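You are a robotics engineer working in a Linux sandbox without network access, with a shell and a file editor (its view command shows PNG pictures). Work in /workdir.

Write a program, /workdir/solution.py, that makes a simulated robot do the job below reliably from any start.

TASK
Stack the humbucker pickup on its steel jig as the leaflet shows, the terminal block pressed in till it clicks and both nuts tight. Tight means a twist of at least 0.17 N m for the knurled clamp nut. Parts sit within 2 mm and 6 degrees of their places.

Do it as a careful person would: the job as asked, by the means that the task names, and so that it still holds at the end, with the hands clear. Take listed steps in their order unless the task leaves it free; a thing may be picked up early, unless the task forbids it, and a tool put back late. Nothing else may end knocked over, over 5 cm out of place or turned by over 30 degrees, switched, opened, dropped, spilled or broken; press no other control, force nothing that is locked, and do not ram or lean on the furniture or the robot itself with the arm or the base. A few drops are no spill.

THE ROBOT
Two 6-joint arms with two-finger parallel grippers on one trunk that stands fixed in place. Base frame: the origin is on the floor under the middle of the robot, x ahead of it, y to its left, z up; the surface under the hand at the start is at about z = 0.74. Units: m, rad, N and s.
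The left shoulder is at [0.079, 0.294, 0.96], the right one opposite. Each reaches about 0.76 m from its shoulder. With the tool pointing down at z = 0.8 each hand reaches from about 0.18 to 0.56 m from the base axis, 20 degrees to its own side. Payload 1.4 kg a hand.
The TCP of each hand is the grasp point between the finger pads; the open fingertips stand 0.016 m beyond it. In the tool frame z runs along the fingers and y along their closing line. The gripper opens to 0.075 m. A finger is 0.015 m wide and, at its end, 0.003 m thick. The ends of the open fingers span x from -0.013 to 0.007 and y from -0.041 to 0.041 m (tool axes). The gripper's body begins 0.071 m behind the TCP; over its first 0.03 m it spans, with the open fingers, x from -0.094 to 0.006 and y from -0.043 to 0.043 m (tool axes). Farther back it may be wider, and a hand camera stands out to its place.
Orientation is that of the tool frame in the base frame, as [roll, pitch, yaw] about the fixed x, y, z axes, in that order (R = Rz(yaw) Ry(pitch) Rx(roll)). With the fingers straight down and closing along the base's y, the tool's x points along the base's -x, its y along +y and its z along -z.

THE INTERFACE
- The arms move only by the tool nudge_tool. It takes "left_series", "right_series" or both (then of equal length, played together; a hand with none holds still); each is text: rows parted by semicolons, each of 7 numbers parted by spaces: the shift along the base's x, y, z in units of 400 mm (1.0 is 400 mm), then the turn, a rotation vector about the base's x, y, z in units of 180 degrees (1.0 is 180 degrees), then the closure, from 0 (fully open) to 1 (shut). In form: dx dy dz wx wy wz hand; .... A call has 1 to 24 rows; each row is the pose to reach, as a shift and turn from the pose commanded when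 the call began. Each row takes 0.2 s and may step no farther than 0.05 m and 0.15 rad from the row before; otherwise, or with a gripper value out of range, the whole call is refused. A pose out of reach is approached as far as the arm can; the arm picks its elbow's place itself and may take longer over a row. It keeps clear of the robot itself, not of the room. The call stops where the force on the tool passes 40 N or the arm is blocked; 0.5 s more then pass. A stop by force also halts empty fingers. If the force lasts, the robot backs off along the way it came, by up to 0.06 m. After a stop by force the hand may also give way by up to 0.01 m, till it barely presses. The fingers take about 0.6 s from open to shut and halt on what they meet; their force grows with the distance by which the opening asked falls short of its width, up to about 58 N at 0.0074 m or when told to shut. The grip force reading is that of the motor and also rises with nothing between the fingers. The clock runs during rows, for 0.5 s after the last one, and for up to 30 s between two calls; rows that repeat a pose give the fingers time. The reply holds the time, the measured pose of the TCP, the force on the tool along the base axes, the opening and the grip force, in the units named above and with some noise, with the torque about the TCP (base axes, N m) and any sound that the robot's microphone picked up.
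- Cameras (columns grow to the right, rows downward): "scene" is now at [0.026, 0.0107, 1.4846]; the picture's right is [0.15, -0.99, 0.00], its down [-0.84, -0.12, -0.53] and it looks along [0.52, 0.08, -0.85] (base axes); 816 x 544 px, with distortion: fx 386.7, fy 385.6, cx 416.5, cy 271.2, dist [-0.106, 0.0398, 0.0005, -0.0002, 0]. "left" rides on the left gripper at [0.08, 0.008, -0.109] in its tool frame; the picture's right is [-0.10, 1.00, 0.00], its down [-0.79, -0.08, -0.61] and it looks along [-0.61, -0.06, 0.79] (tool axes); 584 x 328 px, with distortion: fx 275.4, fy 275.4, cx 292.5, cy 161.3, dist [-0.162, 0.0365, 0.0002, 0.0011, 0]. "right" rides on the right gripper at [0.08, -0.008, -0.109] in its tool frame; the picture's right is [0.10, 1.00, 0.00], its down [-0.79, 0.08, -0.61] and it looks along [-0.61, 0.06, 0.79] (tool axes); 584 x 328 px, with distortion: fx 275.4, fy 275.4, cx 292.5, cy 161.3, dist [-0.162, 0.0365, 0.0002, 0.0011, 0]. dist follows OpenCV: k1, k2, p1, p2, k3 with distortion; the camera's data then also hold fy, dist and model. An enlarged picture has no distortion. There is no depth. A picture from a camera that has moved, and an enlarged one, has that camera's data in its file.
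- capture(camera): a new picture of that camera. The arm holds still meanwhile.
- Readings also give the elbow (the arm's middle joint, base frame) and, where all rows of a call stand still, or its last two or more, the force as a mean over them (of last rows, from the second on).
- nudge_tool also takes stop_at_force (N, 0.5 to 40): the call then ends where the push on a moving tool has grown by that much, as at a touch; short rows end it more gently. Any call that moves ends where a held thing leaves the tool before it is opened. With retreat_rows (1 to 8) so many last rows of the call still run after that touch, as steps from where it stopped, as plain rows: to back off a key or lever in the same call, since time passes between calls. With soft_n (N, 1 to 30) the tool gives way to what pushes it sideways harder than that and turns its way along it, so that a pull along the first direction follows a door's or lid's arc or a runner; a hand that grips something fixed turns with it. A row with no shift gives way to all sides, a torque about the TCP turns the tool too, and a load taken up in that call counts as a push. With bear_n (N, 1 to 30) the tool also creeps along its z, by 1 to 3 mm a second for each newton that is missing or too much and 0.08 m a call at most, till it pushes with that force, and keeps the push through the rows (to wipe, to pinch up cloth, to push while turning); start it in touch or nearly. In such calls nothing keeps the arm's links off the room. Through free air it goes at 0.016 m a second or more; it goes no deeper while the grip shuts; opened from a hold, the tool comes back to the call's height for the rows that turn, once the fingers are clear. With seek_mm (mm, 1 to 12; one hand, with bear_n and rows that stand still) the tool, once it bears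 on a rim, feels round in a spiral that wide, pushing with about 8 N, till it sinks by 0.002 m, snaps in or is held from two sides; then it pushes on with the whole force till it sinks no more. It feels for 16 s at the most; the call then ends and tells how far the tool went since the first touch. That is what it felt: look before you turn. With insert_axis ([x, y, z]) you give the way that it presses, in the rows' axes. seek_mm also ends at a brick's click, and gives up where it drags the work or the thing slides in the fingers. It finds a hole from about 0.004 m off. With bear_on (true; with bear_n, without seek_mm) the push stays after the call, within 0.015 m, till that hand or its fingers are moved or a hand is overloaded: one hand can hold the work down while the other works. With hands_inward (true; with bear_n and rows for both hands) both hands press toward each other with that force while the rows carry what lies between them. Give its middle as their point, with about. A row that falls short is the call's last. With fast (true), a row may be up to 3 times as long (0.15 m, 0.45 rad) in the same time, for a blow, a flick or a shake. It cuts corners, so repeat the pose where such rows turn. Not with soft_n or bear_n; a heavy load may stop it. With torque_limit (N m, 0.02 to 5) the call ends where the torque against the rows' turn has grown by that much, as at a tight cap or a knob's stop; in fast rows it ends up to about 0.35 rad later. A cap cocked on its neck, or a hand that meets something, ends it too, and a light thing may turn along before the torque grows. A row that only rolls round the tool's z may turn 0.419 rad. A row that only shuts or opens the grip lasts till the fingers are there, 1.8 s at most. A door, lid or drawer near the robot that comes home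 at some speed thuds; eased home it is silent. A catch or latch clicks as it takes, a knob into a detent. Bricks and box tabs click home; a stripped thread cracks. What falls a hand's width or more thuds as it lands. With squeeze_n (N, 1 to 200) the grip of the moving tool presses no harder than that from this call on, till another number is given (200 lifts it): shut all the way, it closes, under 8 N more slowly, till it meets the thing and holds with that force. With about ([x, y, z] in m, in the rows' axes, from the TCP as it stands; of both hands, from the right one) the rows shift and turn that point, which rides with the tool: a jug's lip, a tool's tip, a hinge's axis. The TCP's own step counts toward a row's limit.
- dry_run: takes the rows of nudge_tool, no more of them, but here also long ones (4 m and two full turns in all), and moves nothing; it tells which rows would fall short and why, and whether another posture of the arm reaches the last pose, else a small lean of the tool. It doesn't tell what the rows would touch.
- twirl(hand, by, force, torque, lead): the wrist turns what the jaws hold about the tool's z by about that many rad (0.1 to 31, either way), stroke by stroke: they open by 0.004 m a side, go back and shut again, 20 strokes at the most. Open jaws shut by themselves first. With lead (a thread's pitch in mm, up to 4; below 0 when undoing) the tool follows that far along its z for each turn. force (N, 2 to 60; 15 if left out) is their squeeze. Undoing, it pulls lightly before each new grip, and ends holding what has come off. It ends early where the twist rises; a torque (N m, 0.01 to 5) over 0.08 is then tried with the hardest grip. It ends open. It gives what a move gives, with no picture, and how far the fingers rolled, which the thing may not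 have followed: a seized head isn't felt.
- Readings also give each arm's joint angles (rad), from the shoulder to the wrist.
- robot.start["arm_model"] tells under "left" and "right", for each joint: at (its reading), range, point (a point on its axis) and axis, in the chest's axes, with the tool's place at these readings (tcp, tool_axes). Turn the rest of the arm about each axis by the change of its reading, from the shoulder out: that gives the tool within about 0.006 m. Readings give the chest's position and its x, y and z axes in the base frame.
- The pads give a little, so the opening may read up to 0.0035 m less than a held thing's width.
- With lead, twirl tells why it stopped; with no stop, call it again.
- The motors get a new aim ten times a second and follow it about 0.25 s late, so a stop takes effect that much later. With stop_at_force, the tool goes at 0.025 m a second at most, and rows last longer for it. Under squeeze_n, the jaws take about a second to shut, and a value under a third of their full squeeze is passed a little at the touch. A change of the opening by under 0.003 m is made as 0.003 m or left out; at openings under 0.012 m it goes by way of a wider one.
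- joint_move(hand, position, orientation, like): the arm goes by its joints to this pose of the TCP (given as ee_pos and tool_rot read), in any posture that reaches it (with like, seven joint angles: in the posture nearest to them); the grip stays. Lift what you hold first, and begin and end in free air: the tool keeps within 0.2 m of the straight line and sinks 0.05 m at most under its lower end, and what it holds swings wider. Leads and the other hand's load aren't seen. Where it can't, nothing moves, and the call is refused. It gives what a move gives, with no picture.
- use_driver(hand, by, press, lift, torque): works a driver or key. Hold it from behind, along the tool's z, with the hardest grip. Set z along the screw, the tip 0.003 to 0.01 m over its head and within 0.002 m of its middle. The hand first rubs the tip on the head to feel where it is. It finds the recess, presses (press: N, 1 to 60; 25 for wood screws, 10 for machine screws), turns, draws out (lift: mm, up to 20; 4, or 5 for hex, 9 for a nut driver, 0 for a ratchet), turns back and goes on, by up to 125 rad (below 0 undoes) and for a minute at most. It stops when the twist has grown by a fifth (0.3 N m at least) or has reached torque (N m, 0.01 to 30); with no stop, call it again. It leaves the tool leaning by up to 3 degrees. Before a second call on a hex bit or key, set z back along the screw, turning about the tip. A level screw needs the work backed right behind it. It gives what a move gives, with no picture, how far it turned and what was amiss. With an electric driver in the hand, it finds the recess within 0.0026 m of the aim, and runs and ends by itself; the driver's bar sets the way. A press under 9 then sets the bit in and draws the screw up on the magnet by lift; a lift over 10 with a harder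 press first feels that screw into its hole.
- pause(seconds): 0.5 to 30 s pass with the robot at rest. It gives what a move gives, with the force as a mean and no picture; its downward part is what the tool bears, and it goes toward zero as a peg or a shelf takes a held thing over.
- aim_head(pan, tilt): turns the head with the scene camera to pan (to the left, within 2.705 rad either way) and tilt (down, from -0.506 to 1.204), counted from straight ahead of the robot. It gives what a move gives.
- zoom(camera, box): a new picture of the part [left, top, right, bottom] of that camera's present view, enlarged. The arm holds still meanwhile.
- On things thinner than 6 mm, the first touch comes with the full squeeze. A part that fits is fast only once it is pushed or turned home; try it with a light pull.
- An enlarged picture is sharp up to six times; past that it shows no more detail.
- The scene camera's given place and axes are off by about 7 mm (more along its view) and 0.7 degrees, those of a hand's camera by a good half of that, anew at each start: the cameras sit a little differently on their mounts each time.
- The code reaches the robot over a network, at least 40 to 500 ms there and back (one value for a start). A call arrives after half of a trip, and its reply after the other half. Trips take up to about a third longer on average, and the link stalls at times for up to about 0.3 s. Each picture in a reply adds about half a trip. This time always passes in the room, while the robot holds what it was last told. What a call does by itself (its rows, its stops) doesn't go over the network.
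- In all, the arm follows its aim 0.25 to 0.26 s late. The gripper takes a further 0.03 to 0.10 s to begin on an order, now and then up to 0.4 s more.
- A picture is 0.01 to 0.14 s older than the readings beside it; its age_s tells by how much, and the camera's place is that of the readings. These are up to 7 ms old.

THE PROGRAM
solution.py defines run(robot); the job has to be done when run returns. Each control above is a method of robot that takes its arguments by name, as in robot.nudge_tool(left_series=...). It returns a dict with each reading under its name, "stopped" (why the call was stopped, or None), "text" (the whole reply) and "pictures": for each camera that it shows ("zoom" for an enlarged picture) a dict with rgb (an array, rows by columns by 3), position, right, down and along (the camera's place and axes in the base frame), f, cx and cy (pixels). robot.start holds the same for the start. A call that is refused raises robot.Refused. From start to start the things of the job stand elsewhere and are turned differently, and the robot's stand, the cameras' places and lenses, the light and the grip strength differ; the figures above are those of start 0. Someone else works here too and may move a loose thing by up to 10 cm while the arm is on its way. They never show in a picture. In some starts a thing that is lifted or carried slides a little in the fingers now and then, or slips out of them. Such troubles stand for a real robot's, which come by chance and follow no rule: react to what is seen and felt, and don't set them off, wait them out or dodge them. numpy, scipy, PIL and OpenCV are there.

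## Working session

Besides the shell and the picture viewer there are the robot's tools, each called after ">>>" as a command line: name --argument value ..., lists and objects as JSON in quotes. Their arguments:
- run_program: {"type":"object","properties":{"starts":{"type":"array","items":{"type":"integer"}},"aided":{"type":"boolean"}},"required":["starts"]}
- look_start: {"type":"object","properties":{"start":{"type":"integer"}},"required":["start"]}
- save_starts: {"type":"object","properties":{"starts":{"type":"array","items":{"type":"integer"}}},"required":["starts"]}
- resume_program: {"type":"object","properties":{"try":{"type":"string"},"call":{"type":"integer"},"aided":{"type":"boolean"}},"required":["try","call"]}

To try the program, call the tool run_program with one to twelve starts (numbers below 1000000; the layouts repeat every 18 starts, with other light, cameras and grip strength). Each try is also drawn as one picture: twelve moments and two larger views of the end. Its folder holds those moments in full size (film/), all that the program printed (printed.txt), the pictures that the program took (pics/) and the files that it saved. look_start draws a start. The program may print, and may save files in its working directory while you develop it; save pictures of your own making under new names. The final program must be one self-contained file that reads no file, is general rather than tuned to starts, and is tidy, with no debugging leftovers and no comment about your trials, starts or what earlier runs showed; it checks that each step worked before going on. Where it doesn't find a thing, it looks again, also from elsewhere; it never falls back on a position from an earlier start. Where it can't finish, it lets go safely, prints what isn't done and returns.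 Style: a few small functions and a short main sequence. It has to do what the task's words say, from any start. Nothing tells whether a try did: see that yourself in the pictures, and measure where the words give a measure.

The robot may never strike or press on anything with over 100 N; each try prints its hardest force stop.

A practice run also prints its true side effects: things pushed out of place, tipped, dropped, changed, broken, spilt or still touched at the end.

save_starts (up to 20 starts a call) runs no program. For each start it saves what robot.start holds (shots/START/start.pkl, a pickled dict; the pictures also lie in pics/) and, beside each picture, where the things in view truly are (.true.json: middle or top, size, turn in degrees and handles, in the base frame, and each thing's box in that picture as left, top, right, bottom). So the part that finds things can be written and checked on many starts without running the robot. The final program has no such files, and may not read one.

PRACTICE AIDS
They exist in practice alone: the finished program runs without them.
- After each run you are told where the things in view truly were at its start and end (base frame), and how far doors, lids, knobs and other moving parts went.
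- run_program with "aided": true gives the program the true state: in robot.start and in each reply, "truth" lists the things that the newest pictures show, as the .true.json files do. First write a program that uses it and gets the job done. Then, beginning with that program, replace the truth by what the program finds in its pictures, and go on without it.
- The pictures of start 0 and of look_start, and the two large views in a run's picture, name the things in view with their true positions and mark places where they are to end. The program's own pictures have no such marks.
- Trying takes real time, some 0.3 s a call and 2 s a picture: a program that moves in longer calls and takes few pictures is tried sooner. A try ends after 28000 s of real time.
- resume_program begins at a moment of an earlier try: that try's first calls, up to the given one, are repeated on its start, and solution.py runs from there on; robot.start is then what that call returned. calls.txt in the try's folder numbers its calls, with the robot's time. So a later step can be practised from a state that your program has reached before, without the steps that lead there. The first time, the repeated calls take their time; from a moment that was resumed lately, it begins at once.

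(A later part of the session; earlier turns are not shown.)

```bash
cd /workdir/dev; cat p9_job.py dbg.py build.py ed.py
```

```text
# ---------------------------------------------------------------- the job

class Bench:
    """The robot and what it knows of the table: what is fixed, the jig with its stack, and the loose parts."""

    def __init__(self, robot):
        self.robot, self.camera = robot, Camera(robot, "scene")
        self.arms = [Arm(robot, side) for side in ("left", "right")]
        self.fixed, self.stack, self.loose = [], [], []
        self.taken, self.missed, self.sure = None, [], False
        robot.aim_head(pan=0.1, tilt=0.98)
        self.eye = camera_pose(robot.capture(camera="scene")["pictures"]["scene"])

    @property
    def world(self):
        return self.fixed + self.stack + self.loose

    def goal(self, step):
        _, _, guide, at = STEPS[step]
        return self.stack[guide].T @ pose(at)

    def survey(self):
        """Finds everything anew, as the head sees it with the arms out of the way."""
        for arm in self.arms:
            arm.park()
        whole = self.camera.zoom(self.eye, [[x, y, MAT] for x in (300, 750) for y in (-450, 700)])
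        if not len(patch := largest(green(whole.rgb), 3)):
            raise Trouble("the board is not to be seen")
        corners = whole.on_level(patch, MAT)
        view = Overview(self.camera, self.eye, (corners.min(0) + corners.max(0)) / 2 - 15 * X)
        if not (board := find_board(view)):
            raise Trouble("the board is not to be seen")
        self.fixed, self.loose = board + find_leaflet(view, board[0]), []
        for body in self.fixed:
            view.explain(body, [])
        self.find_stack(view)
        self.find_loose(view)

    def find_stack(self, view):
        """Finds the jig with what is stacked on it; a bare jig is taken so that the plate's tab comes to the front."""
        if self.stack[1:]:
            share = seek(view, self.stack, self.fixed, 25)
            say(f"stack {share:.2f}", 1)   #D
            for body in self.stack:
                view.explain(body, near(self.world, body))
        elif found := find(view, self.fixed, "jig", 1):
            self.stack = [max((found[0].at(found[0].T @ turn) for turn in HALF_TURN), key=lambda jig: jig.T[0, 1])]
        else:
            raise Trouble("the jig is not to be seen")

    def find_loose(self, view):
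        """Finds the parts that are still to be stacked and aren't known; where the hand has missed one, there is none."""
        lacking = Counter(step[:2] for step in STEPS[len(self.stack):]) - Counter((part.kind, part.colour) for part in self.loose)
        for kind in LOOKS:
            if count := sum(n for (of, _), n in lacking.items() if of == kind):
                missed = [part.middle for part in self.missed if part.kind == kind]
                self.loose += find(view, self.world, kind, count, missed)
        say("survey " + " ".join(f"{b.kind[:2]}{b.colour[:1]}{getattr(b, 'score', 0):.2f}" for b in self.loose), 1); keep(view, self.world)   #D

    def look_round(self, arm):
        """Looks with a hand's camera for the parts that the head doesn't see, also on the stack."""
        middle = self.stack[0].middle + np.sign(arm.base[1]) * 100 * Y
        self.turn_to(arm)
        arm.asked = OPEN
        arm.travel(outlook(arm, middle, 220))
        wide_look(arm, middle, self.world, 300)
        view = Overview(arm.camera, arm.tool @ arm.mount, middle)
        for body in self.world + arm.own():
            view.explain(body, near(self.world, body), ("plate", "coil", "cover") if body in self.stack else ())
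        self.find_loose(view)

    def get_bearings(self, arm):
        """Lets an arm find out where its camera and its hand truly are."""
        way = unit((self.fixed[0].middle - arm.base) * [1, 1, 0])
        spot = (arm.base + 360 * way) * [1, 1, 0] + 880 * Z
        self.turn_to(arm)
        arm.travel(pose(spot, np.arctan2(way[1], way[0]) * Z) @ pose(turn=175 * DEG * Y))
        arm.calibrate()
        view = wide_look(arm, spot + 110 * way - 130 * Z, self.world, 300)
        arm.camera.white = white_of(view.rgb)
        for body in self.fixed[1:4] + self.stack + self.loose:
            if view.shows(view.project(body.corners)).all():
                refit(view, [body], near(self.world, body) + arm.own(), 1, 0)
        shot(view, self.world + arm.own(), "bearings"); say(f"bearings {arm.side} {view.share:.2f} {f6(arm.error)}")   #D

    def turn_to(self, arm):
        for other in without(self.arms, arm):
            other.park()

    def wanted(self):
        """The loose parts that would do for the next step; one that is stuck over its place goes first."""
        step = len(self.stack)
        for arm in [*self.arms, None]:
            if parts := [part for part in self.loose if (part.kind, part.colour) == STEPS[step][:2]]:
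                return [part for part in parts if norm((part.T - self.goal(step))[:2, 3]) < 2] or parts
            if arm:
                self.look_round(arm)
        self.missed = []
        raise Trouble("it is not to be seen")

    def place(self):
        """Brings a part for the next step to its place, by way of the table where the first grip can't take it there."""
        step = len(self.stack)
        for _ in range(5):
            plans = [plan(self.arms, self.world, part, self.goal(step)) for part in self.wanted()]
            cost, self.taken, arm, T, grip, skew, rest = min(plans, key=lambda move: move[0])
            say(f"{step} {self.taken.kind} {self.taken.colour} at {f1(self.taken.middle)} {arm.side} cost {cost:.0f} tilt {np.arctan2(-T[2, 0], -T[2, 2]) / DEG:.0f} skew {skew / DEG:.0f} rest {rest is not None and f1(rest[:3, 3])}", rest is not None or step in (1, 3, 5, 13, 14, 16, 17))   #D
            if np.isinf(cost):
                raise Trouble("there is no way to take it to its place")
            self.turn_to(arm)
            pick(arm, self.world, self.taken, T, grip, skew)
            self.missed = []
            if rest is not None:
                self.taken.T = put_by(arm, without(self.world, self.taken), rest)
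                if leans(self.taken):
                    self.survey()
            elif self.fit_in(arm, self.taken, step):
                return
        raise Trouble("it doesn't get to its place")

    def fit_in(self, arm, part, step):
        """Puts the held part in its place, and sees whether it is there."""
        others, arm.heard = without(self.world, part), ""
        approach(arm, others, self.stack, self.stack[STEPS[step][2]], STEPS[step][3])
        try:
            engage(arm, others, self.goal(step), press_home if part.kind == "block" else lower)
        except Trouble:
            if arm.opening > 2:     # else it has slipped out, maybe into its place
                raise
        let_go(arm, Ground(others))
        part.T = self.goal(step)
        height = height_of(arm, part, others, self.stack)
        if height > SEATED:
            part.T = part.T @ pose(height * Z)
            return False
        self.loose.remove(part)
        self.stack.append(part)
        return True

    def screw_down(self):
        """Tightens the nut that has just been put on, with the arm that turns it best."""
        nut, goal = self.stack[-1], self.goal(len(self.stack) - 1) @ pose(-THREAD * Z)
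        others = without(self.world, nut)
        arm = max(self.arms, key=lambda arm: len(stroke(arm, Ground(others), goal)) - arm.parked)
        self.turn_to(arm)
        tighten(arm, nut, goal, others)

    def free_hands(self):
        """Puts down whatever is still held, and draws the hands off."""
        others = without(self.world, self.taken)
        ground = Ground(others)
        for arm in self.arms:
            if arm.held and arm.opening > 2:
                handling = HANDLING[arm.held.kind]
                poses = rests(self.fixed[0], ground, arm.held.kind, handling.rests) + [self.taken.T]
                costs = [tool_costs(arm, ground, T @ handling.equal @ inv(arm.held.T), arm.width, handling.drop + 6).min() for T in poses]
                put_by(arm, others, poses[np.argmin(costs[:-1] + [99])], False)
            elif arm.asked < OPEN and not arm.parked:
                let_go(arm, ground)
            arm.park()

    def insist(self, name, work, tries=8):
        """Does a piece of work; after any trouble it frees the hands, looks at everything anew and tries again."""
        for _ in range(tries):
            try:
                checkpoint(self, name)   #D
                if not self.sure:
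                    self.free_hands()
                    self.survey()
                for arm in self.arms:
                    if not arm.errors:
                        self.get_bearings(arm)
                work()
            except (Trouble, self.robot.Refused) as trouble:
                say(f"TROUBLE {name}: {trouble}", 1); self.count = getattr(self, "count", 0) + 1; assert self.count < 7   #D
                self.sure = False
                self.missed += [self.taken] * isinstance(trouble, Missing)
                for arm in self.arms:
                    arm.failures += [arm.tool] * (not arm.parked)
            else:
                self.sure = True
                for arm in self.arms:
                    arm.failures = []
                return True
        return False


def run(robot):
    robot = Tap(robot)   #D
    bench = restore(robot) or Bench(robot)
    try:
        if bench.stack and bench.stack[-1].kind == "nut" and bench.doing == "tighten":
            bench.insist("tighten", bench.screw_down)
        for kind, colour, *_ in STEPS[max(1, len(bench.stack)):STOP]:
            if not bench.insist(kind, bench.place) or kind == "nut" and not bench.insist("tighten", bench.screw_down):
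                print("Not done", kind)
                break
        checkpoint(bench, "end")
        bench.free_hands()
    finally:
        save()


# ---------------------------------------------------------------- development only
import pickle, os, base64, zlib, time
np.set_printoptions(suppress=True, precision=1, linewidth=220)
LOG, CALLS, SAID, STATES, KEPT, NOW = [], [0], [], {}, [], [0]
STOP, RESUME = %STOP%, %RESUME%
def f1(v): return "[" + " ".join(f"{x:.1f}" for x in v) + "]"
def f6(v): return f1(v[:3]) + f1(np.asarray(v[3:]) / DEG)
def say(text, loud=0):
    SAID.append(f"{CALLS[0]} {text}")
    if loud: print(SAID[-1] + (f" t{NOW[0]:.0f}" if text[0] != " " else ""))
class Tap:
    def __init__(self, robot): self.robot, self.start, self.Refused = robot, robot.start, robot.Refused
    def __getattr__(self, name):
        def call(**k):
            r = getattr(self.robot, name)(**k); CALLS[0] += 1; NOW[0] = r.get("t", NOW[0])
            LOG.append((name, k, {**r, "pictures": {c: {a: b for a, b in p.items() if a != "rgb"} for c, p in r.get("pictures", {}).items()}}))
            extra = [l for l in r["text"].split("\n") if l and not l.startswith(("left_", "right_", "chest", "head", "t:")) and "joints allow" not in l]
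            if r.get("stopped") or r.get("heard") or "out of reach" in r["text"]:
                say(f"  ! {r.get('stopped') or extra} {r.get('heard', '')}"[:170], 1)
            return r
        return call
SEEN = []
def rows_of(bodies): return [(b.kind, b.T.copy(), b.shape.solids if b.kind == "leaflet" else [k for k, v in FINGERS.items() if v is b.shape], b.colour) for b in bodies]
def bodies_of(rows): return [Body(k, T, Shape(s, step=20) if k == "leaflet" else FINGERS[s[0]] if s else None, c) for k, T, s, c in rows]
def shot(view, bodies, label=""): SEEN.append((CALLS[0], label, view.T.copy(), rows_of(bodies)))
def keep(view, bodies): KEPT.append((CALLS[0], cv2.imencode(".jpg", view.rgb)[1], view.f, view.centre, view.T, rows_of(bodies)))
def fields(thing): return {k: v for k, v in vars(thing).items() if k not in ("robot", "camera", "reply", "arms", "fixed", "stack", "loose", "held", "taken", "missed", "others")}
def checkpoint(bench, name):
    bench.doing = name
    STATES[CALLS[0]] = pickle.dumps((CALLS[0], fields(bench), fields(bench.camera), [rows_of(b) for b in (bench.fixed, bench.stack, bench.loose)],
                                     [(fields(a), fields(a.camera), rows_of([a.held] if a.held else [])) for a in bench.arms]))
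    say(f"checkpoint {len(bench.stack)} {name}")
def restore(robot):
    if not RESUME: return None
    def made(cls, d): thing = cls.__new__(cls); vars(thing).update(d, robot=robot); return thing
    states = pickle.loads(zlib.decompress(base64.b64decode(RESUME)))
    CALLS[0], d, cam, groups, arms = pickle.loads(states[0]); LOG.extend([("old", {}, {})] * CALLS[0])
    bench = made(Bench, d); bench.camera = made(Camera, cam); bench.fixed, bench.stack, bench.loose = map(bodies_of, groups); bench.arms, bench.taken, bench.missed, bench.doing, bench.count = [], None, [], getattr(bench, "doing", ""), 0
    for d, cam, held in arms:
        arm = made(Arm, {"failures": [], **d}); arm.camera, arm.held = made(Camera, cam), (bodies_of(held) + [None])[0]; bench.arms.append(arm)
    return bench
def save():
    pickle.dump((LOG, SEEN, STATES, KEPT), open("log.pkl", "wb")); open("said.txt", "w").write("\n".join(SAID) + "\n")
# build.py [final] [stop=N] [from=RUN:CALL] [extra pieces...]
import sys,pickle,glob,base64,zlib,re
args=sys.argv[1:]; opt=dict(a.split('=') for a in args if '=' in a); extra=[a for a in args if '=' not in a and a!='final']
src=''.join(open(f).read() for f in sorted(glob.glob('/workdir/dev/p[0-9]_*.py')))
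if 'final' in args:
    src=''.join(l for l in src.splitlines(True) if not l.rstrip().endswith('#D'))
else:
    resume=''
    if 'from' in opt:
        r,n=opt['from'].split(':'); S=pickle.load(open(sorted(glob.glob(f'/workdir/runs/{r}*'))[0]+'/log.pkl','rb'))[2]
        resume=base64.b64encode(zlib.compress(pickle.dumps([S[int(n)]]))).decode()
    src+=open('/workdir/dev/dbg.py').read().replace('%STOP%',opt.get('stop','99')).replace('%RESUME%',repr(resume))
    src+=''.join(open(f'/workdir/dev/{p}.py').read() for p in extra)
compile(src,'s','exec'); open('/workdir/solution.py','w').write(src); print(len(src.split('\n')),'lines')
def ed(f,*pairs):
    s=open(f'/workdir/dev/{f}.py').read()
    for a,b in zip(pairs[::2],pairs[1::2]):
        if isinstance(a,tuple):
            i=s.index(a[0]); j=s.index(a[1],i) if a[1] else len(s); s=s[:i]+b+s[j:]
        else:
            assert s.count(a)==1,(s.count(a),a); s=s.replace(a,b)
    open(f'/workdir/dev/{f}.py','w').write(s)
```

```bash
cd /workdir; ls runs/024_start30 | head; cut -c1-190 runs/024_start30/said.txt | head -150; cat dev/show.py
```

```text
calls.txt
film
film.png
log.pkl
pics
printed.txt
said.txt
solution.py
2 checkpoint 0 plate
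13 survey pl0.66 co0.97 cob0.70 coc0.61 bl0.75 nu0.91 nu0.89 sl0.87 sl0.87 pob0.78 pob0.75 pob0.59 pos0.56 pos0.55 pos0.54 pob0.53 pos0.52
20 bearings left 0.84 [0.6 -1.0 1.5][-1.2 -1.9 -2.3]
29 bearings right 0.73 [0.1 2.3 -1.1][0.8 -1.8 -1.2]
29 1 plate  at [427.1 470.0 766.1] left cost 3 tilt -0 skew 0 rest False
34  pick 0.73 0.93 tint 0.62  part [-0.0 -0.0 -0.0][0.0 -0.0 0.0] err [1.0 -1.3 0.6][-0.3 -2.9 -1.7] miss [-0.2 1.8 29.3][-0.3 -2.5 -1.5]
36  pick 0.00 0.89 tint 0.59  part [-0.0 0.0 0.0][0.0 -0.0 -0.0] err [2.0 -1.2 0.3][-0.3 -2.9 -1.7] miss [0.8 -0.7 0.3][-0.1 0.2 0.1]
37  closed 57.1 of 58 force 53.4 moved [0.8 -0.2 0.5][-0.0 0.2 0.1]
41  wide 0.69 0.83 stack [0.4 0.2 0.0][-0.0 -0.0 0.0] err [2.6 -4.1 8.5][-1.6 -0.0 -1.9] miss [-0.3 -1.5 58.5][-0.2 1.5 0.1]
41   hold 0.91 [-0.2 0.1 0.3][0.8 -0.8 -0.5] tries (0.0, 0, 1)
43   close 0.65 hold 0.90 [0.1 -0.0 0.3][0.2 -0.1 0.1] err [2.2 -3.4 7.6][-1.5 -0.1 -1.9]
43  hover miss [1.5 -0.4 6.7][0.2 -0.7 -0.2]
45   close 0.64 hold 0.87 [0.0 0.0 0.0][0.1 -0.1 0.0] err [2.0 -3.9 7.4][-1.4 -0.2 -2.1]
45  hover miss [1.6 -1.1 6.3][0.0 -0.6 -0.1]
47   close 0.68 hold 0.88 [-0.1 0.0 0.0][0.1 -0.1 0.0] err [2.0 -3.7 6.9][-1.3 -0.2 -2.1]
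47  hover miss [1.3 -1.1 6.1][0.0 -0.2 -0.2]
49   close 0.68 hold 0.89 [-0.0 0.0 0.1][0.0 -0.1 0.0] err [2.0 -3.8 6.7][-1.3 -0.3 -2.1]
49  hover miss [1.6 -0.8 5.4][-0.2 -0.4 0.0]
52   close 0.67 hold 0.87 [-0.0 0.1 -0.1][0.0 -0.0 0.0] err [2.1 -3.8 6.3][-1.2 -0.3 -2.1]
52  stir 3 miss [3.3 -0.5 2.9][-0.4 -0.5 0.1]
54   close 0.69 hold 0.89 [-0.1 0.1 -0.0][-0.2 -0.1 0.0] err [2.3 -3.1 5.9][-1.0 -0.5 -1.9]
54  stir 4 miss [1.9 -0.4 2.1][-0.2 -0.9 0.2]
56   close 0.68 hold 0.88 [-0.0 0.1 0.0][-0.2 -0.1 0.0] err [2.7 -3.1 5.8][-1.0 -0.6 -1.8]
56  stir 5.5 miss [-0.9 -0.4 -0.8][-1.1 -1.3 0.4]
58   close 0.68 hold 0.89 [-0.0 -0.0 0.0][-0.2 0.1 0.0] err [2.4 -3.8 5.8][-1.2 -0.4 -1.8]
58  hover miss [-2.1 -0.3 3.4][-0.2 0.8 0.1]
60   close 0.67 hold 0.90 [-0.0 0.0 -0.0][-0.1 0.1 -0.0] err [2.1 -3.3 5.2][-1.1 -0.3 -1.8]
60  hover miss [-1.4 0.8 3.0][0.1 0.4 -0.4]
63   close 0.66 hold 0.89 [-0.1 -0.0 0.0][-0.0 -0.1 -0.0] err [2.7 -3.2 5.4][-1.0 -0.4 -1.7]
63  stir 3 miss [0.4 0.1 1.5][-0.0 -0.1 -0.1]
65   close 0.69 hold 0.88 [0.0 0.0 0.0][-0.0 -0.0 0.0] err [2.8 -4.3 6.0][-1.1 -0.4 -1.8]
65  stir 4 miss [0.8 -0.7 2.1][-0.0 -0.5 -0.2]
67   close 0.68 hold 0.89 [0.0 -0.0 0.1][-0.1 -0.0 0.0] err [2.7 -4.5 6.0][-1.1 -0.5 -1.8]
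67  stir 5.5 miss [0.3 1.6 2.0][-0.2 -1.0 0.0]
69   close 0.68 hold 0.89 [0.0 0.0 -0.1][-0.0 0.0 0.0] err [2.5 -4.4 5.6][-1.1 -0.4 -1.8]
69  hover miss [-2.0 1.1 3.0][0.2 0.3 -0.0]
72   close 0.67 hold 0.90 [0.1 0.0 -0.0][0.0 -0.1 0.0] err [2.2 -3.6 5.0][-1.1 -0.4 -1.7]
72  stir 3 miss [0.4 0.9 -0.0][-0.2 -0.2 0.2]
74   close 0.69 hold 0.86 [-0.0 -0.0 -0.0][-0.1 0.0 0.0] err [2.9 -3.7 5.2][-1.0 -0.4 -1.7]
74  stir 4 miss [2.0 -0.4 0.2][0.1 -0.2 -0.2]
75  stir 5.5 miss [-3.3 -0.0 -6.2][-0.3 -0.0 0.2]
76  lower to 3.4 miss [-2.9 0.4 25.8][-0.2 -0.1 0.2]
77  lower to 3.4 miss [-2.8 0.5 25.6][-0.2 -0.0 0.2]
78  lower to 3.4 miss [-2.7 0.7 25.5][0.0 -0.0 0.0]
79  lower to 3.4 miss [-0.5 -0.1 21.5][-0.8 -0.9 0.1]
80  lower to 3.4 miss [-0.5 -0.6 19.1][-0.8 -0.7 0.0]
81  lower to 3.4 miss [-0.1 -0.8 17.2][-0.5 -0.6 -0.1]
82  lower to 3.4 miss [-0.3 -0.7 16.0][-0.6 -0.7 -0.1]
83  lower to 3.4 miss [-1.4 -0.1 7.5][-0.1 -0.4 -0.3]
84  lower to 3.4 miss [-1.3 0.0 7.3][-0.1 -0.5 -0.2]
85  lower to 3.4 miss [-1.2 -0.1 7.4][0.1 -0.2 -0.2]
86  lower to 3.4 miss [-1.4 -0.4 7.3][-0.2 -0.7 -0.2]
87  lower to 3.4 miss [-1.4 -0.1 7.1][-0.1 -0.5 -0.2]
92  placed 0.87 tint 0.56 off [-0.3 -0.2 0.3][-0.1 -1.5 0.1]
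92 checkpoint 2 block
92 2 block  at [626.0 294.9 756.0] left cost 32 tilt -20 skew 0 rest [306.4 142.7 745.0]
96  pick 0.73 0.81 tint 0.96  part [-0.0 0.0 0.0][0.0 0.0 0.0] err [-2.7 -0.8 5.2][3.6 -2.7 -2.1] miss [-4.3 2.6 17.7][3.9 -1.6 -1.9]
98  touched -0.6
100  pick 0.00 0.78 tint 0.96  part [-0.0 0.2 0.0][0.0 -0.0 -1.2] err [-2.2 0.4 4.9][3.6 -2.7 -2.1] miss [1.3 1.9 0.3][-0.4 -0.2 1.2]
101  closed 17.2 of 18 force 52.9 moved [1.9 2.0 0.6][-0.1 -0.4 1.2]
105   hold 0.80 [-0.1 -0.6 0.2][4.8 -0.1 0.1] tries (0.0, 0, 1)
107  rest err [0.9 -4.0 3.8][-0.9 -2.4 -2.0] miss [-1.8 2.6 0.7][0.8 0.4 0.3]
109 2 block  at [304.6 140.8 745.0] left cost 20 tilt -35 skew 0 rest False
113  pick 0.89 0.96 tint 0.87  part [0.0 -0.0 -0.0][0.0 -0.0 -0.1] err [0.9 -5.0 -7.4][-1.7 1.3 -0.9] miss [1.6 -1.1 8.7][-0.7 0.8 0.1]
115  touched 1.1
117  pick 0.00 0.89 tint 0.91  part [0.0 0.0 0.0][-0.0 0.0 0.3] err [1.0 -3.7 -6.3][-1.7 1.3 -0.9] miss [0.2 0.6 0.5][0.2 0.1 -0.4]
118  closed 17.0 of 18 force 53.1 moved [0.3 0.5 0.6][0.2 0.1 -0.4]
123  wide 0.66 0.55 stack [-0.9 -2.7 -0.0][0.0 -0.0 6.0] err [-3.0 -4.5 -2.2][0.1 1.2 -1.2] miss [-2.6 0.8 16.9][0.6 1.4 -0.3]
123   hold 0.86 [0.1 0.0 -0.4][-0.0 0.1 0.0] tries (0.0, 0, 1)
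125   close 0.30 hold 0.94 [-0.0 -0.0 -0.0][-0.4 0.4 -0.1] err [-2.3 -5.3 -3.3][0.1 1.2 -1.2]
125  hover miss [0.9 -1.2 3.3][-0.3 0.2 -0.1]
127   close 0.32 hold 0.93 [-0.0 0.0 0.1][-0.1 -0.1 -0.1] err [-3.8 -4.3 -4.6][0.1 1.2 -1.2]
127  hover miss [-3.1 1.3 3.4][0.0 0.2 0.1]
129   close 0.38 hold 0.94 [0.0 -0.0 -0.0][-0.0 -0.0 -0.1] err [-4.2 -3.8 -4.1][0.1 1.2 -1.2]
129  hover miss [-0.2 0.8 6.1][-0.2 0.0 -0.1]
132   close 0.33 hold 0.30 [0.4 -0.3 0.6][-0.2 -0.2 0.0] err [-4.4 -3.6 -4.3][0.1 1.2 -1.2]
132  stir 3 miss [-2.8 -0.7 -4.9][-0.4 1.1 -0.2]
133  press 7 miss [-3.8 -0.8 -1.5][-0.6 1.5 -0.1] F [-0.2, -0.9, 5.0]
134  press 11 miss [-5.5 -1.5 -2.9][-0.7 1.9 -0.2] F [-1.1, 0.1, 10.0]
135  press 15 miss [-6.1 -2.3 -3.2][-0.9 1.9 -0.3] F [0.1, 0.7, 13.9]
136  press 19 miss [-6.6 -2.0 -3.7][-1.0 1.9 -0.4] F [0.5, 0.6, 17.8]
137  press 23 miss [-7.1 -2.6 -4.2][-1.2 1.8 -0.2] F [-0.3, 0.0, 22.5]
138  press 27 miss [-8.2 -2.2 -4.9][-1.2 1.9 -0.1] F [-1.6, 0.5, 26.3]
139  press 31 miss [-10.9 0.1 -7.6][-0.9 2.5 -0.0] F [-1.5, -0.7, 28.3]
142   close 0.36 hold 0.95 [0.0 -0.0 0.0][0.0 0.1 -0.1] err [-4.9 -3.4 -4.7][0.1 1.2 -1.2]
142  hover miss [-0.3 0.2 4.3][-0.0 0.1 -0.2]
145   close 0.35 hold 0.72 [0.1 -0.0 0.1][1.1 1.4 -0.1] err [-5.8 -2.6 -5.2][0.1 1.2 -1.2]
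145  stir 3 miss [-5.1 -1.3 -5.8][0.8 2.7 -0.2]
146  press 7 miss [-5.4 -0.5 -2.2][0.6 2.9 -0.1] F [0.1, 1.2, 5.8]
147  press 11 miss [-6.7 -0.3 -3.5][0.4 3.3 0.0] F [-0.4, 0.2, 9.1]
148  press 15 miss [-6.9 -0.0 -4.0][0.3 3.3 -0.0] F [-0.5, 0.7, 14.6]
149  press 19 miss [-7.2 -0.0 -4.6][0.2 3.4 0.0] F [0.3, -0.7, 17.6]
150  press 23 miss [-8.0 0.5 -5.2][0.1 3.5 0.2] F [-1.2, -0.2, 21.9]
151  press 27 miss [-10.0 1.0 -6.2][0.1 3.6 0.2] F [-0.4, -0.7, 25.9]
152  press 31 miss [-11.2 1.4 -8.1][0.1 3.8 0.2] F [0.2, -0.8, 28.6]
155   close 0.36 hold 0.90 [-0.1 0.0 -0.1][-1.3 -1.1 -0.0] err [-5.0 -3.3 -5.4][0.1 1.2 -1.2]
155  hover miss [1.0 -0.9 4.7][-1.2 -1.3 0.1]
157   close 0.32 hold 0.95 [-0.0 0.0 0.0][-0.1 -0.1 -0.1] err [-5.2 -3.2 -5.5][0.1 1.2 -1.2]
157  hover miss [0.2 0.0 4.6][-0.0 -0.1 -0.3]
159  stir 3 miss [-3.3 -1.4 -5.8][-0.7 1.3 0.1]
160  press 7 miss [-2.7 0.1 -2.5][-1.1 1.4 0.2] F [-0.4, -0.2, 6.6]
161  press 11 miss [-4.2 -0.4 -3.9][-1.2 1.9 0.1] F [-0.5, 0.9, 9.6]
162  press 15 miss [-4.7 -0.6 -4.4][-1.4 1.9 0.2] F [0.3, -1.0, 15.9]
163  press 19 miss [-5.1 -0.6 -4.6][-1.4 2.0 0.2] F [0.2, -0.4, 17.3]
164  press 23 miss [-5.5 -0.1 -5.1][-1.4 2.1 0.1] F [0.3, -0.3, 22.0]
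165  press 27 miss [-7.7 1.7 -6.6][-1.3 2.4 -0.2] F [-1.6, -0.3, 24.5]
166  press 31 miss [-9.3 1.9 -8.7][-1.3 2.7 -0.3] F [-0.2, -0.8, 27.2]
169   close 0.33 hold 0.93 [-0.0 0.0 0.0][-0.0 0.0 -0.1] err [-5.2 -3.1 -5.3][0.1 1.2 -1.2]
169  hover miss [-0.7 0.3 5.8][0.0 0.1 0.1]
171  stir 3 miss [-2.9 -1.4 -5.9][-0.7 1.3 -0.2]
172  press 7 miss [-3.8 -1.4 -2.6][-1.0 1.8 -0.2] F [-0.1, 1.2, 7.0]
173  press 11 miss [-5.0 -1.9 -3.8][-1.2 2.3 -0.4] F [-0.4, -1.0, 10.1]
174  press 15 miss [-5.2 -1.5 -4.4][-1.1 2.5 -0.6] F [0.0, -2.0, 14.5]
175  press 19 miss [-5.9 -1.8 -5.2][-1.1 2.6 -0.9] F [-1.5, -1.5, 18.2]
176  press 23 miss [-6.5 -2.5 -5.4][-1.1 2.8 -1.1] F [-0.9, 0.3, 21.3]
177  press 27 miss [-7.3 -2.3 -5.9][-1.1 3.0 -1.2] F [-1.4, 0.3, 25.9]
178  press 31 miss [-9.5 -0.3 -8.4][-0.6 3.9 -1.3] F [0.0, -0.7, 28.4]
181   close 0.31 hold 0.94 [0.0 -0.0 0.0][-0.0 0.0 -0.1] err [-4.4 -3.7 -5.0][0.1 1.2 -1.2]
181  hover miss [1.0 -0.1 6.0][-0.2 -0.1 -0.2]
184   close 0.35 hold 0.94 [-0.0 0.0 -0.0][-0.1 -0.1 0.0] err [-4.9 -3.3 -5.2][0.1 1.2 -1.2]
184  stir 3 miss [-5.0 -0.8 -5.7][-0.5 1.6 0.1]
185  press 7 miss [-4.2 1.0 -2.1][-0.7 1.8 0.2] F [-0.8, 0.2, 6.8]
186  press 11 miss [-5.0 1.2 -3.4][-1.0 2.1 0.4] F [-0.1, -1.5, 10.0]
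187  press 15 miss [-5.5 0.8 -3.9][-0.9 2.3 0.4] F [-0.8, 0.5, 14.3]
188  press 19 miss [-5.9 0.6 -4.4][-0.9 2.5 0.4] F [-0.2, -1.1, 18.1]
189  press 23 miss [-6.2 1.2 -4.9][-0.8 2.8 0.5] F [-0.4, -0.3, 20.4]
190  press 27 miss [-7.0 1.5 -5.5][-0.6 3.1 0.4] F [-0.5, -0.4, 25.4]
191  press 31 miss [-9.8 3.2 -8.6][-0.2 3.8 0.3] F [-0.6, 0.0, 28.9]
194   close 0.36 hold 0.92 [0.0 -0.0 0.0][0.0 0.1 -0.1] err [-6.1 -2.4 -5.3][0.1 1.2 -1.2]
194  hover miss [-0.3 0.2 5.2][-0.1 0.0 -0.2]
197   close 0.36 hold 0.94 [0.0 0.0 0.0][0.0 0.0 -0.0] err [-5.5 -2.9 -5.8][0.1 1.2 -1.2]
197  stir 3 miss [-4.1 -1.4 -6.3][-0.6 1.6 0.1]
198  press 7 miss [-6.3 -2.2 -3.3][-0.9 2.1 0.2] F [1.3, 0.1, 5.2]
199  press 11 miss [-7.1 -2.6 -4.2][-1.0 2.2 0.0] F [0.4, 0.3, 9.8]
200  press 15 miss [-7.2 -2.8 -4.8][-1.1 2.2 0.1] F [-0.3, -0.8, 14.7]
201  press 19 miss [-7.8 -3.0 -5.3][-1.1 2.4 -0.0] F [-1.2, -0.2, 17.1]
202  press 23 miss [-8.5 -3.7 -5.7][-1.1 2.6 0.1] F [-0.7, 1.2, 21.6]
203  press 27 miss [-10.4 -1.8 -7.2][-0.9 3.1 0.0] F [0.2, -0.4, 25.0]
204  press 31 miss [-13.1 -1.5 -10.4][-0.5 3.6 -0.1] F [0.0, 2.7, 29.3]
205 TROUBLE block: it doesn't go in
205 checkpoint 2 block
210  rest err [0.2 -5.7 -3.9][-1.5 1.0 -0.8] miss [0.6 0.8 1.2][-0.2 -0.2 0.1]
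222 stack 0.54
222 survey co0.97 cob0.72 coc0.64 bl0.65 nu0.90 nu0.88 sl0.88 sl0.84 pob0.77 pob0.74 pob0.57 pos0.57 pos0.55 pos0.53 pos0.53 pob0.51
222 2 block  at [307.6 194.6 745.0] left cost 23 tilt -35 skew 0 rest False
226  pick 0.79 0.88 tint 0.88  part [-0.0 -0.0 0.0][0.0 0.0 0.1] err [0.6 -4.8 -5.7][-2.6 1.6 -0.9] miss [0.3 1.5 16.3][-0.9 0.5 -0.0]
228  touched 0.0
230  pick 0.00 0.86 tint 0.91  part [0.0 -0.0 0.0][-0.0 0.0 0.1] err [0.8 -3.6 -5.6][-2.6 1.6 -0.9] miss [-0.4 0.8 1.1][0.3 0.2 -0.2]
231  closed 17.0 of 18 force 53.0 moved [-0.2 0.5 0.6][0.2 0.2 -0.2]
236  wide 0.65 0.57 stack [-0.1 -2.8 -0.0][0.0 -0.0 7.0] err [-2.9 -3.2 0.0][0.2 2.1 -1.1] miss [-0.1 0.2 22.2][-0.1 1.1 -0.2]
# show.py [x1.4] [raw] RUN sel sel.. RUN sel.. : overlays of the recorded looks
from lib import *
import sys,os; os.system("rm -f /tmp/a.png")
args=sys.argv[1:]; raw='raw' in args; args=[a for a in args if a!='raw']; k=1; groups=[]; ims=[]
for a in args:
    if a[0]=='x': k=float(a[1:])
    elif '_start' in a: groups.append((a,[]))
    else: groups[-1][1].append(a)
def want(n,label,args):
    for a in args:
        if '-' in a and a[0].isdigit():
            lo,hi=map(int,a.split('-'))
            if lo<=n<=hi: return True
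        elif a==str(n) or (not a.isdigit() and a in label): return True
    return not args
for r,sel in groups:
    d=rundir(r); LOG,SEEN,STATES,KEPT=pickle.load(open(d+'/log.pkl','rb'))
    for n,label,T,rows in {n:(n,l,T,r) for n,l,T,r in SEEN}.values():
        if not want(n,label,sel): continue
        v=View(picture(d,n,LOG),T); im=draw(v,[] if raw else bodies_of(rows),k=k)
        if im.shape[1]<600*k: im=np.ascontiguousarray(im[::-1,::-1])
        else: im=cv2.resize(im,None,fx=.715,fy=.715,interpolation=cv2.INTER_AREA)
        cv2.putText(im,f'{r[9:]}: {n} {label}',(4,14),0,.5,(255,255,0),1,cv2.LINE_AA); ims.append(im)
print(len(ims)); sheet(ims[:12],min(len(ims),3 if k==1 else 2 if k<2 else 1),'/tmp/a.png')
```

```bash
cd /workdir/dev; export OMP_NUM_THREADS=1 OPENBLAS_NUM_THREADS=1; python show.py x1.4 024_start30 41 92 123 125; cat lib.py; ls ../shots | head -30
```

```text
4
import glob as _g
from util import *
for _f in sorted(_g.glob('/workdir/dev/p[0-9]_*.py')): exec(compile(open(_f).read(),_f,'exec'))
np.set_printoptions(suppress=True,precision=1,linewidth=220)
def f1(v): return "[" + " ".join(f"{x:.1f}" for x in v) + "]"
def f6(v): return f1(v[:3]) + f1(np.asarray(v[3:]) / DEG)
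def draw(v,bodies,others=(),k=1,im=None):
    im=cv2.resize(v.rgb,None,fx=k,fy=k,interpolation=cv2.INTER_CUBIC) if im is None else im
    if not bodies: return im
    P,uv,n=outline(v,bodies,others,most=2500); s=support(v,uv,n)
    for (u,w),q in zip(uv,s): cv2.circle(im,(int(((u+.5)*k-.5)*16),int(((w+.5)*k-.5)*16)),6,(0,255,0) if q>.3 else (255,0,255),-1,cv2.LINE_AA,4)
    return im
def calib(vs,B):
    S=[b for b in B if b.kind in('jig','plate','cover')]; piv=pose([500,S[0].T[1,3],760])
    for srch,sp in((25,[15,15,5,.01,.01,.01]),(3,[15,15,15,.02,.02,.02]),(0,[15,15,15,.02,.02,.02])):
        M,sh=fit(vs,S,[],piv,sp,srch)
        for v in vs: v.T=inv(M)@v.T
    return sh
def rundir(r): return sorted(_g.glob(f'/workdir/runs/{r}*'),key=len)[0]
def picture(d,n,LOG):
    files=sorted([f for f in _g.glob(f'{d}/pics/*.png') if not f.split('/')[-1].startswith('000')],key=lambda f:int(f.split('/')[-1].split('_')[0]))
    k=sum(1 for l in LOG[:n] if l[0] in('zoom','capture')); return load(files[k-1])
def bodies_of(rows): return [Body(k, T, Shape(s, step=20) if k == "leaflet" else FINGERS[s[0]] if s else None, c) for k, T, s, c in rows]
def say(*a): print(a[0])
def shot(*a): pass
import os as _o; _o.system('rm -f /tmp/a.png')
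0
1
10
11
12
13
14
15
16
17
2
3
4
5
6
7
8
9
```

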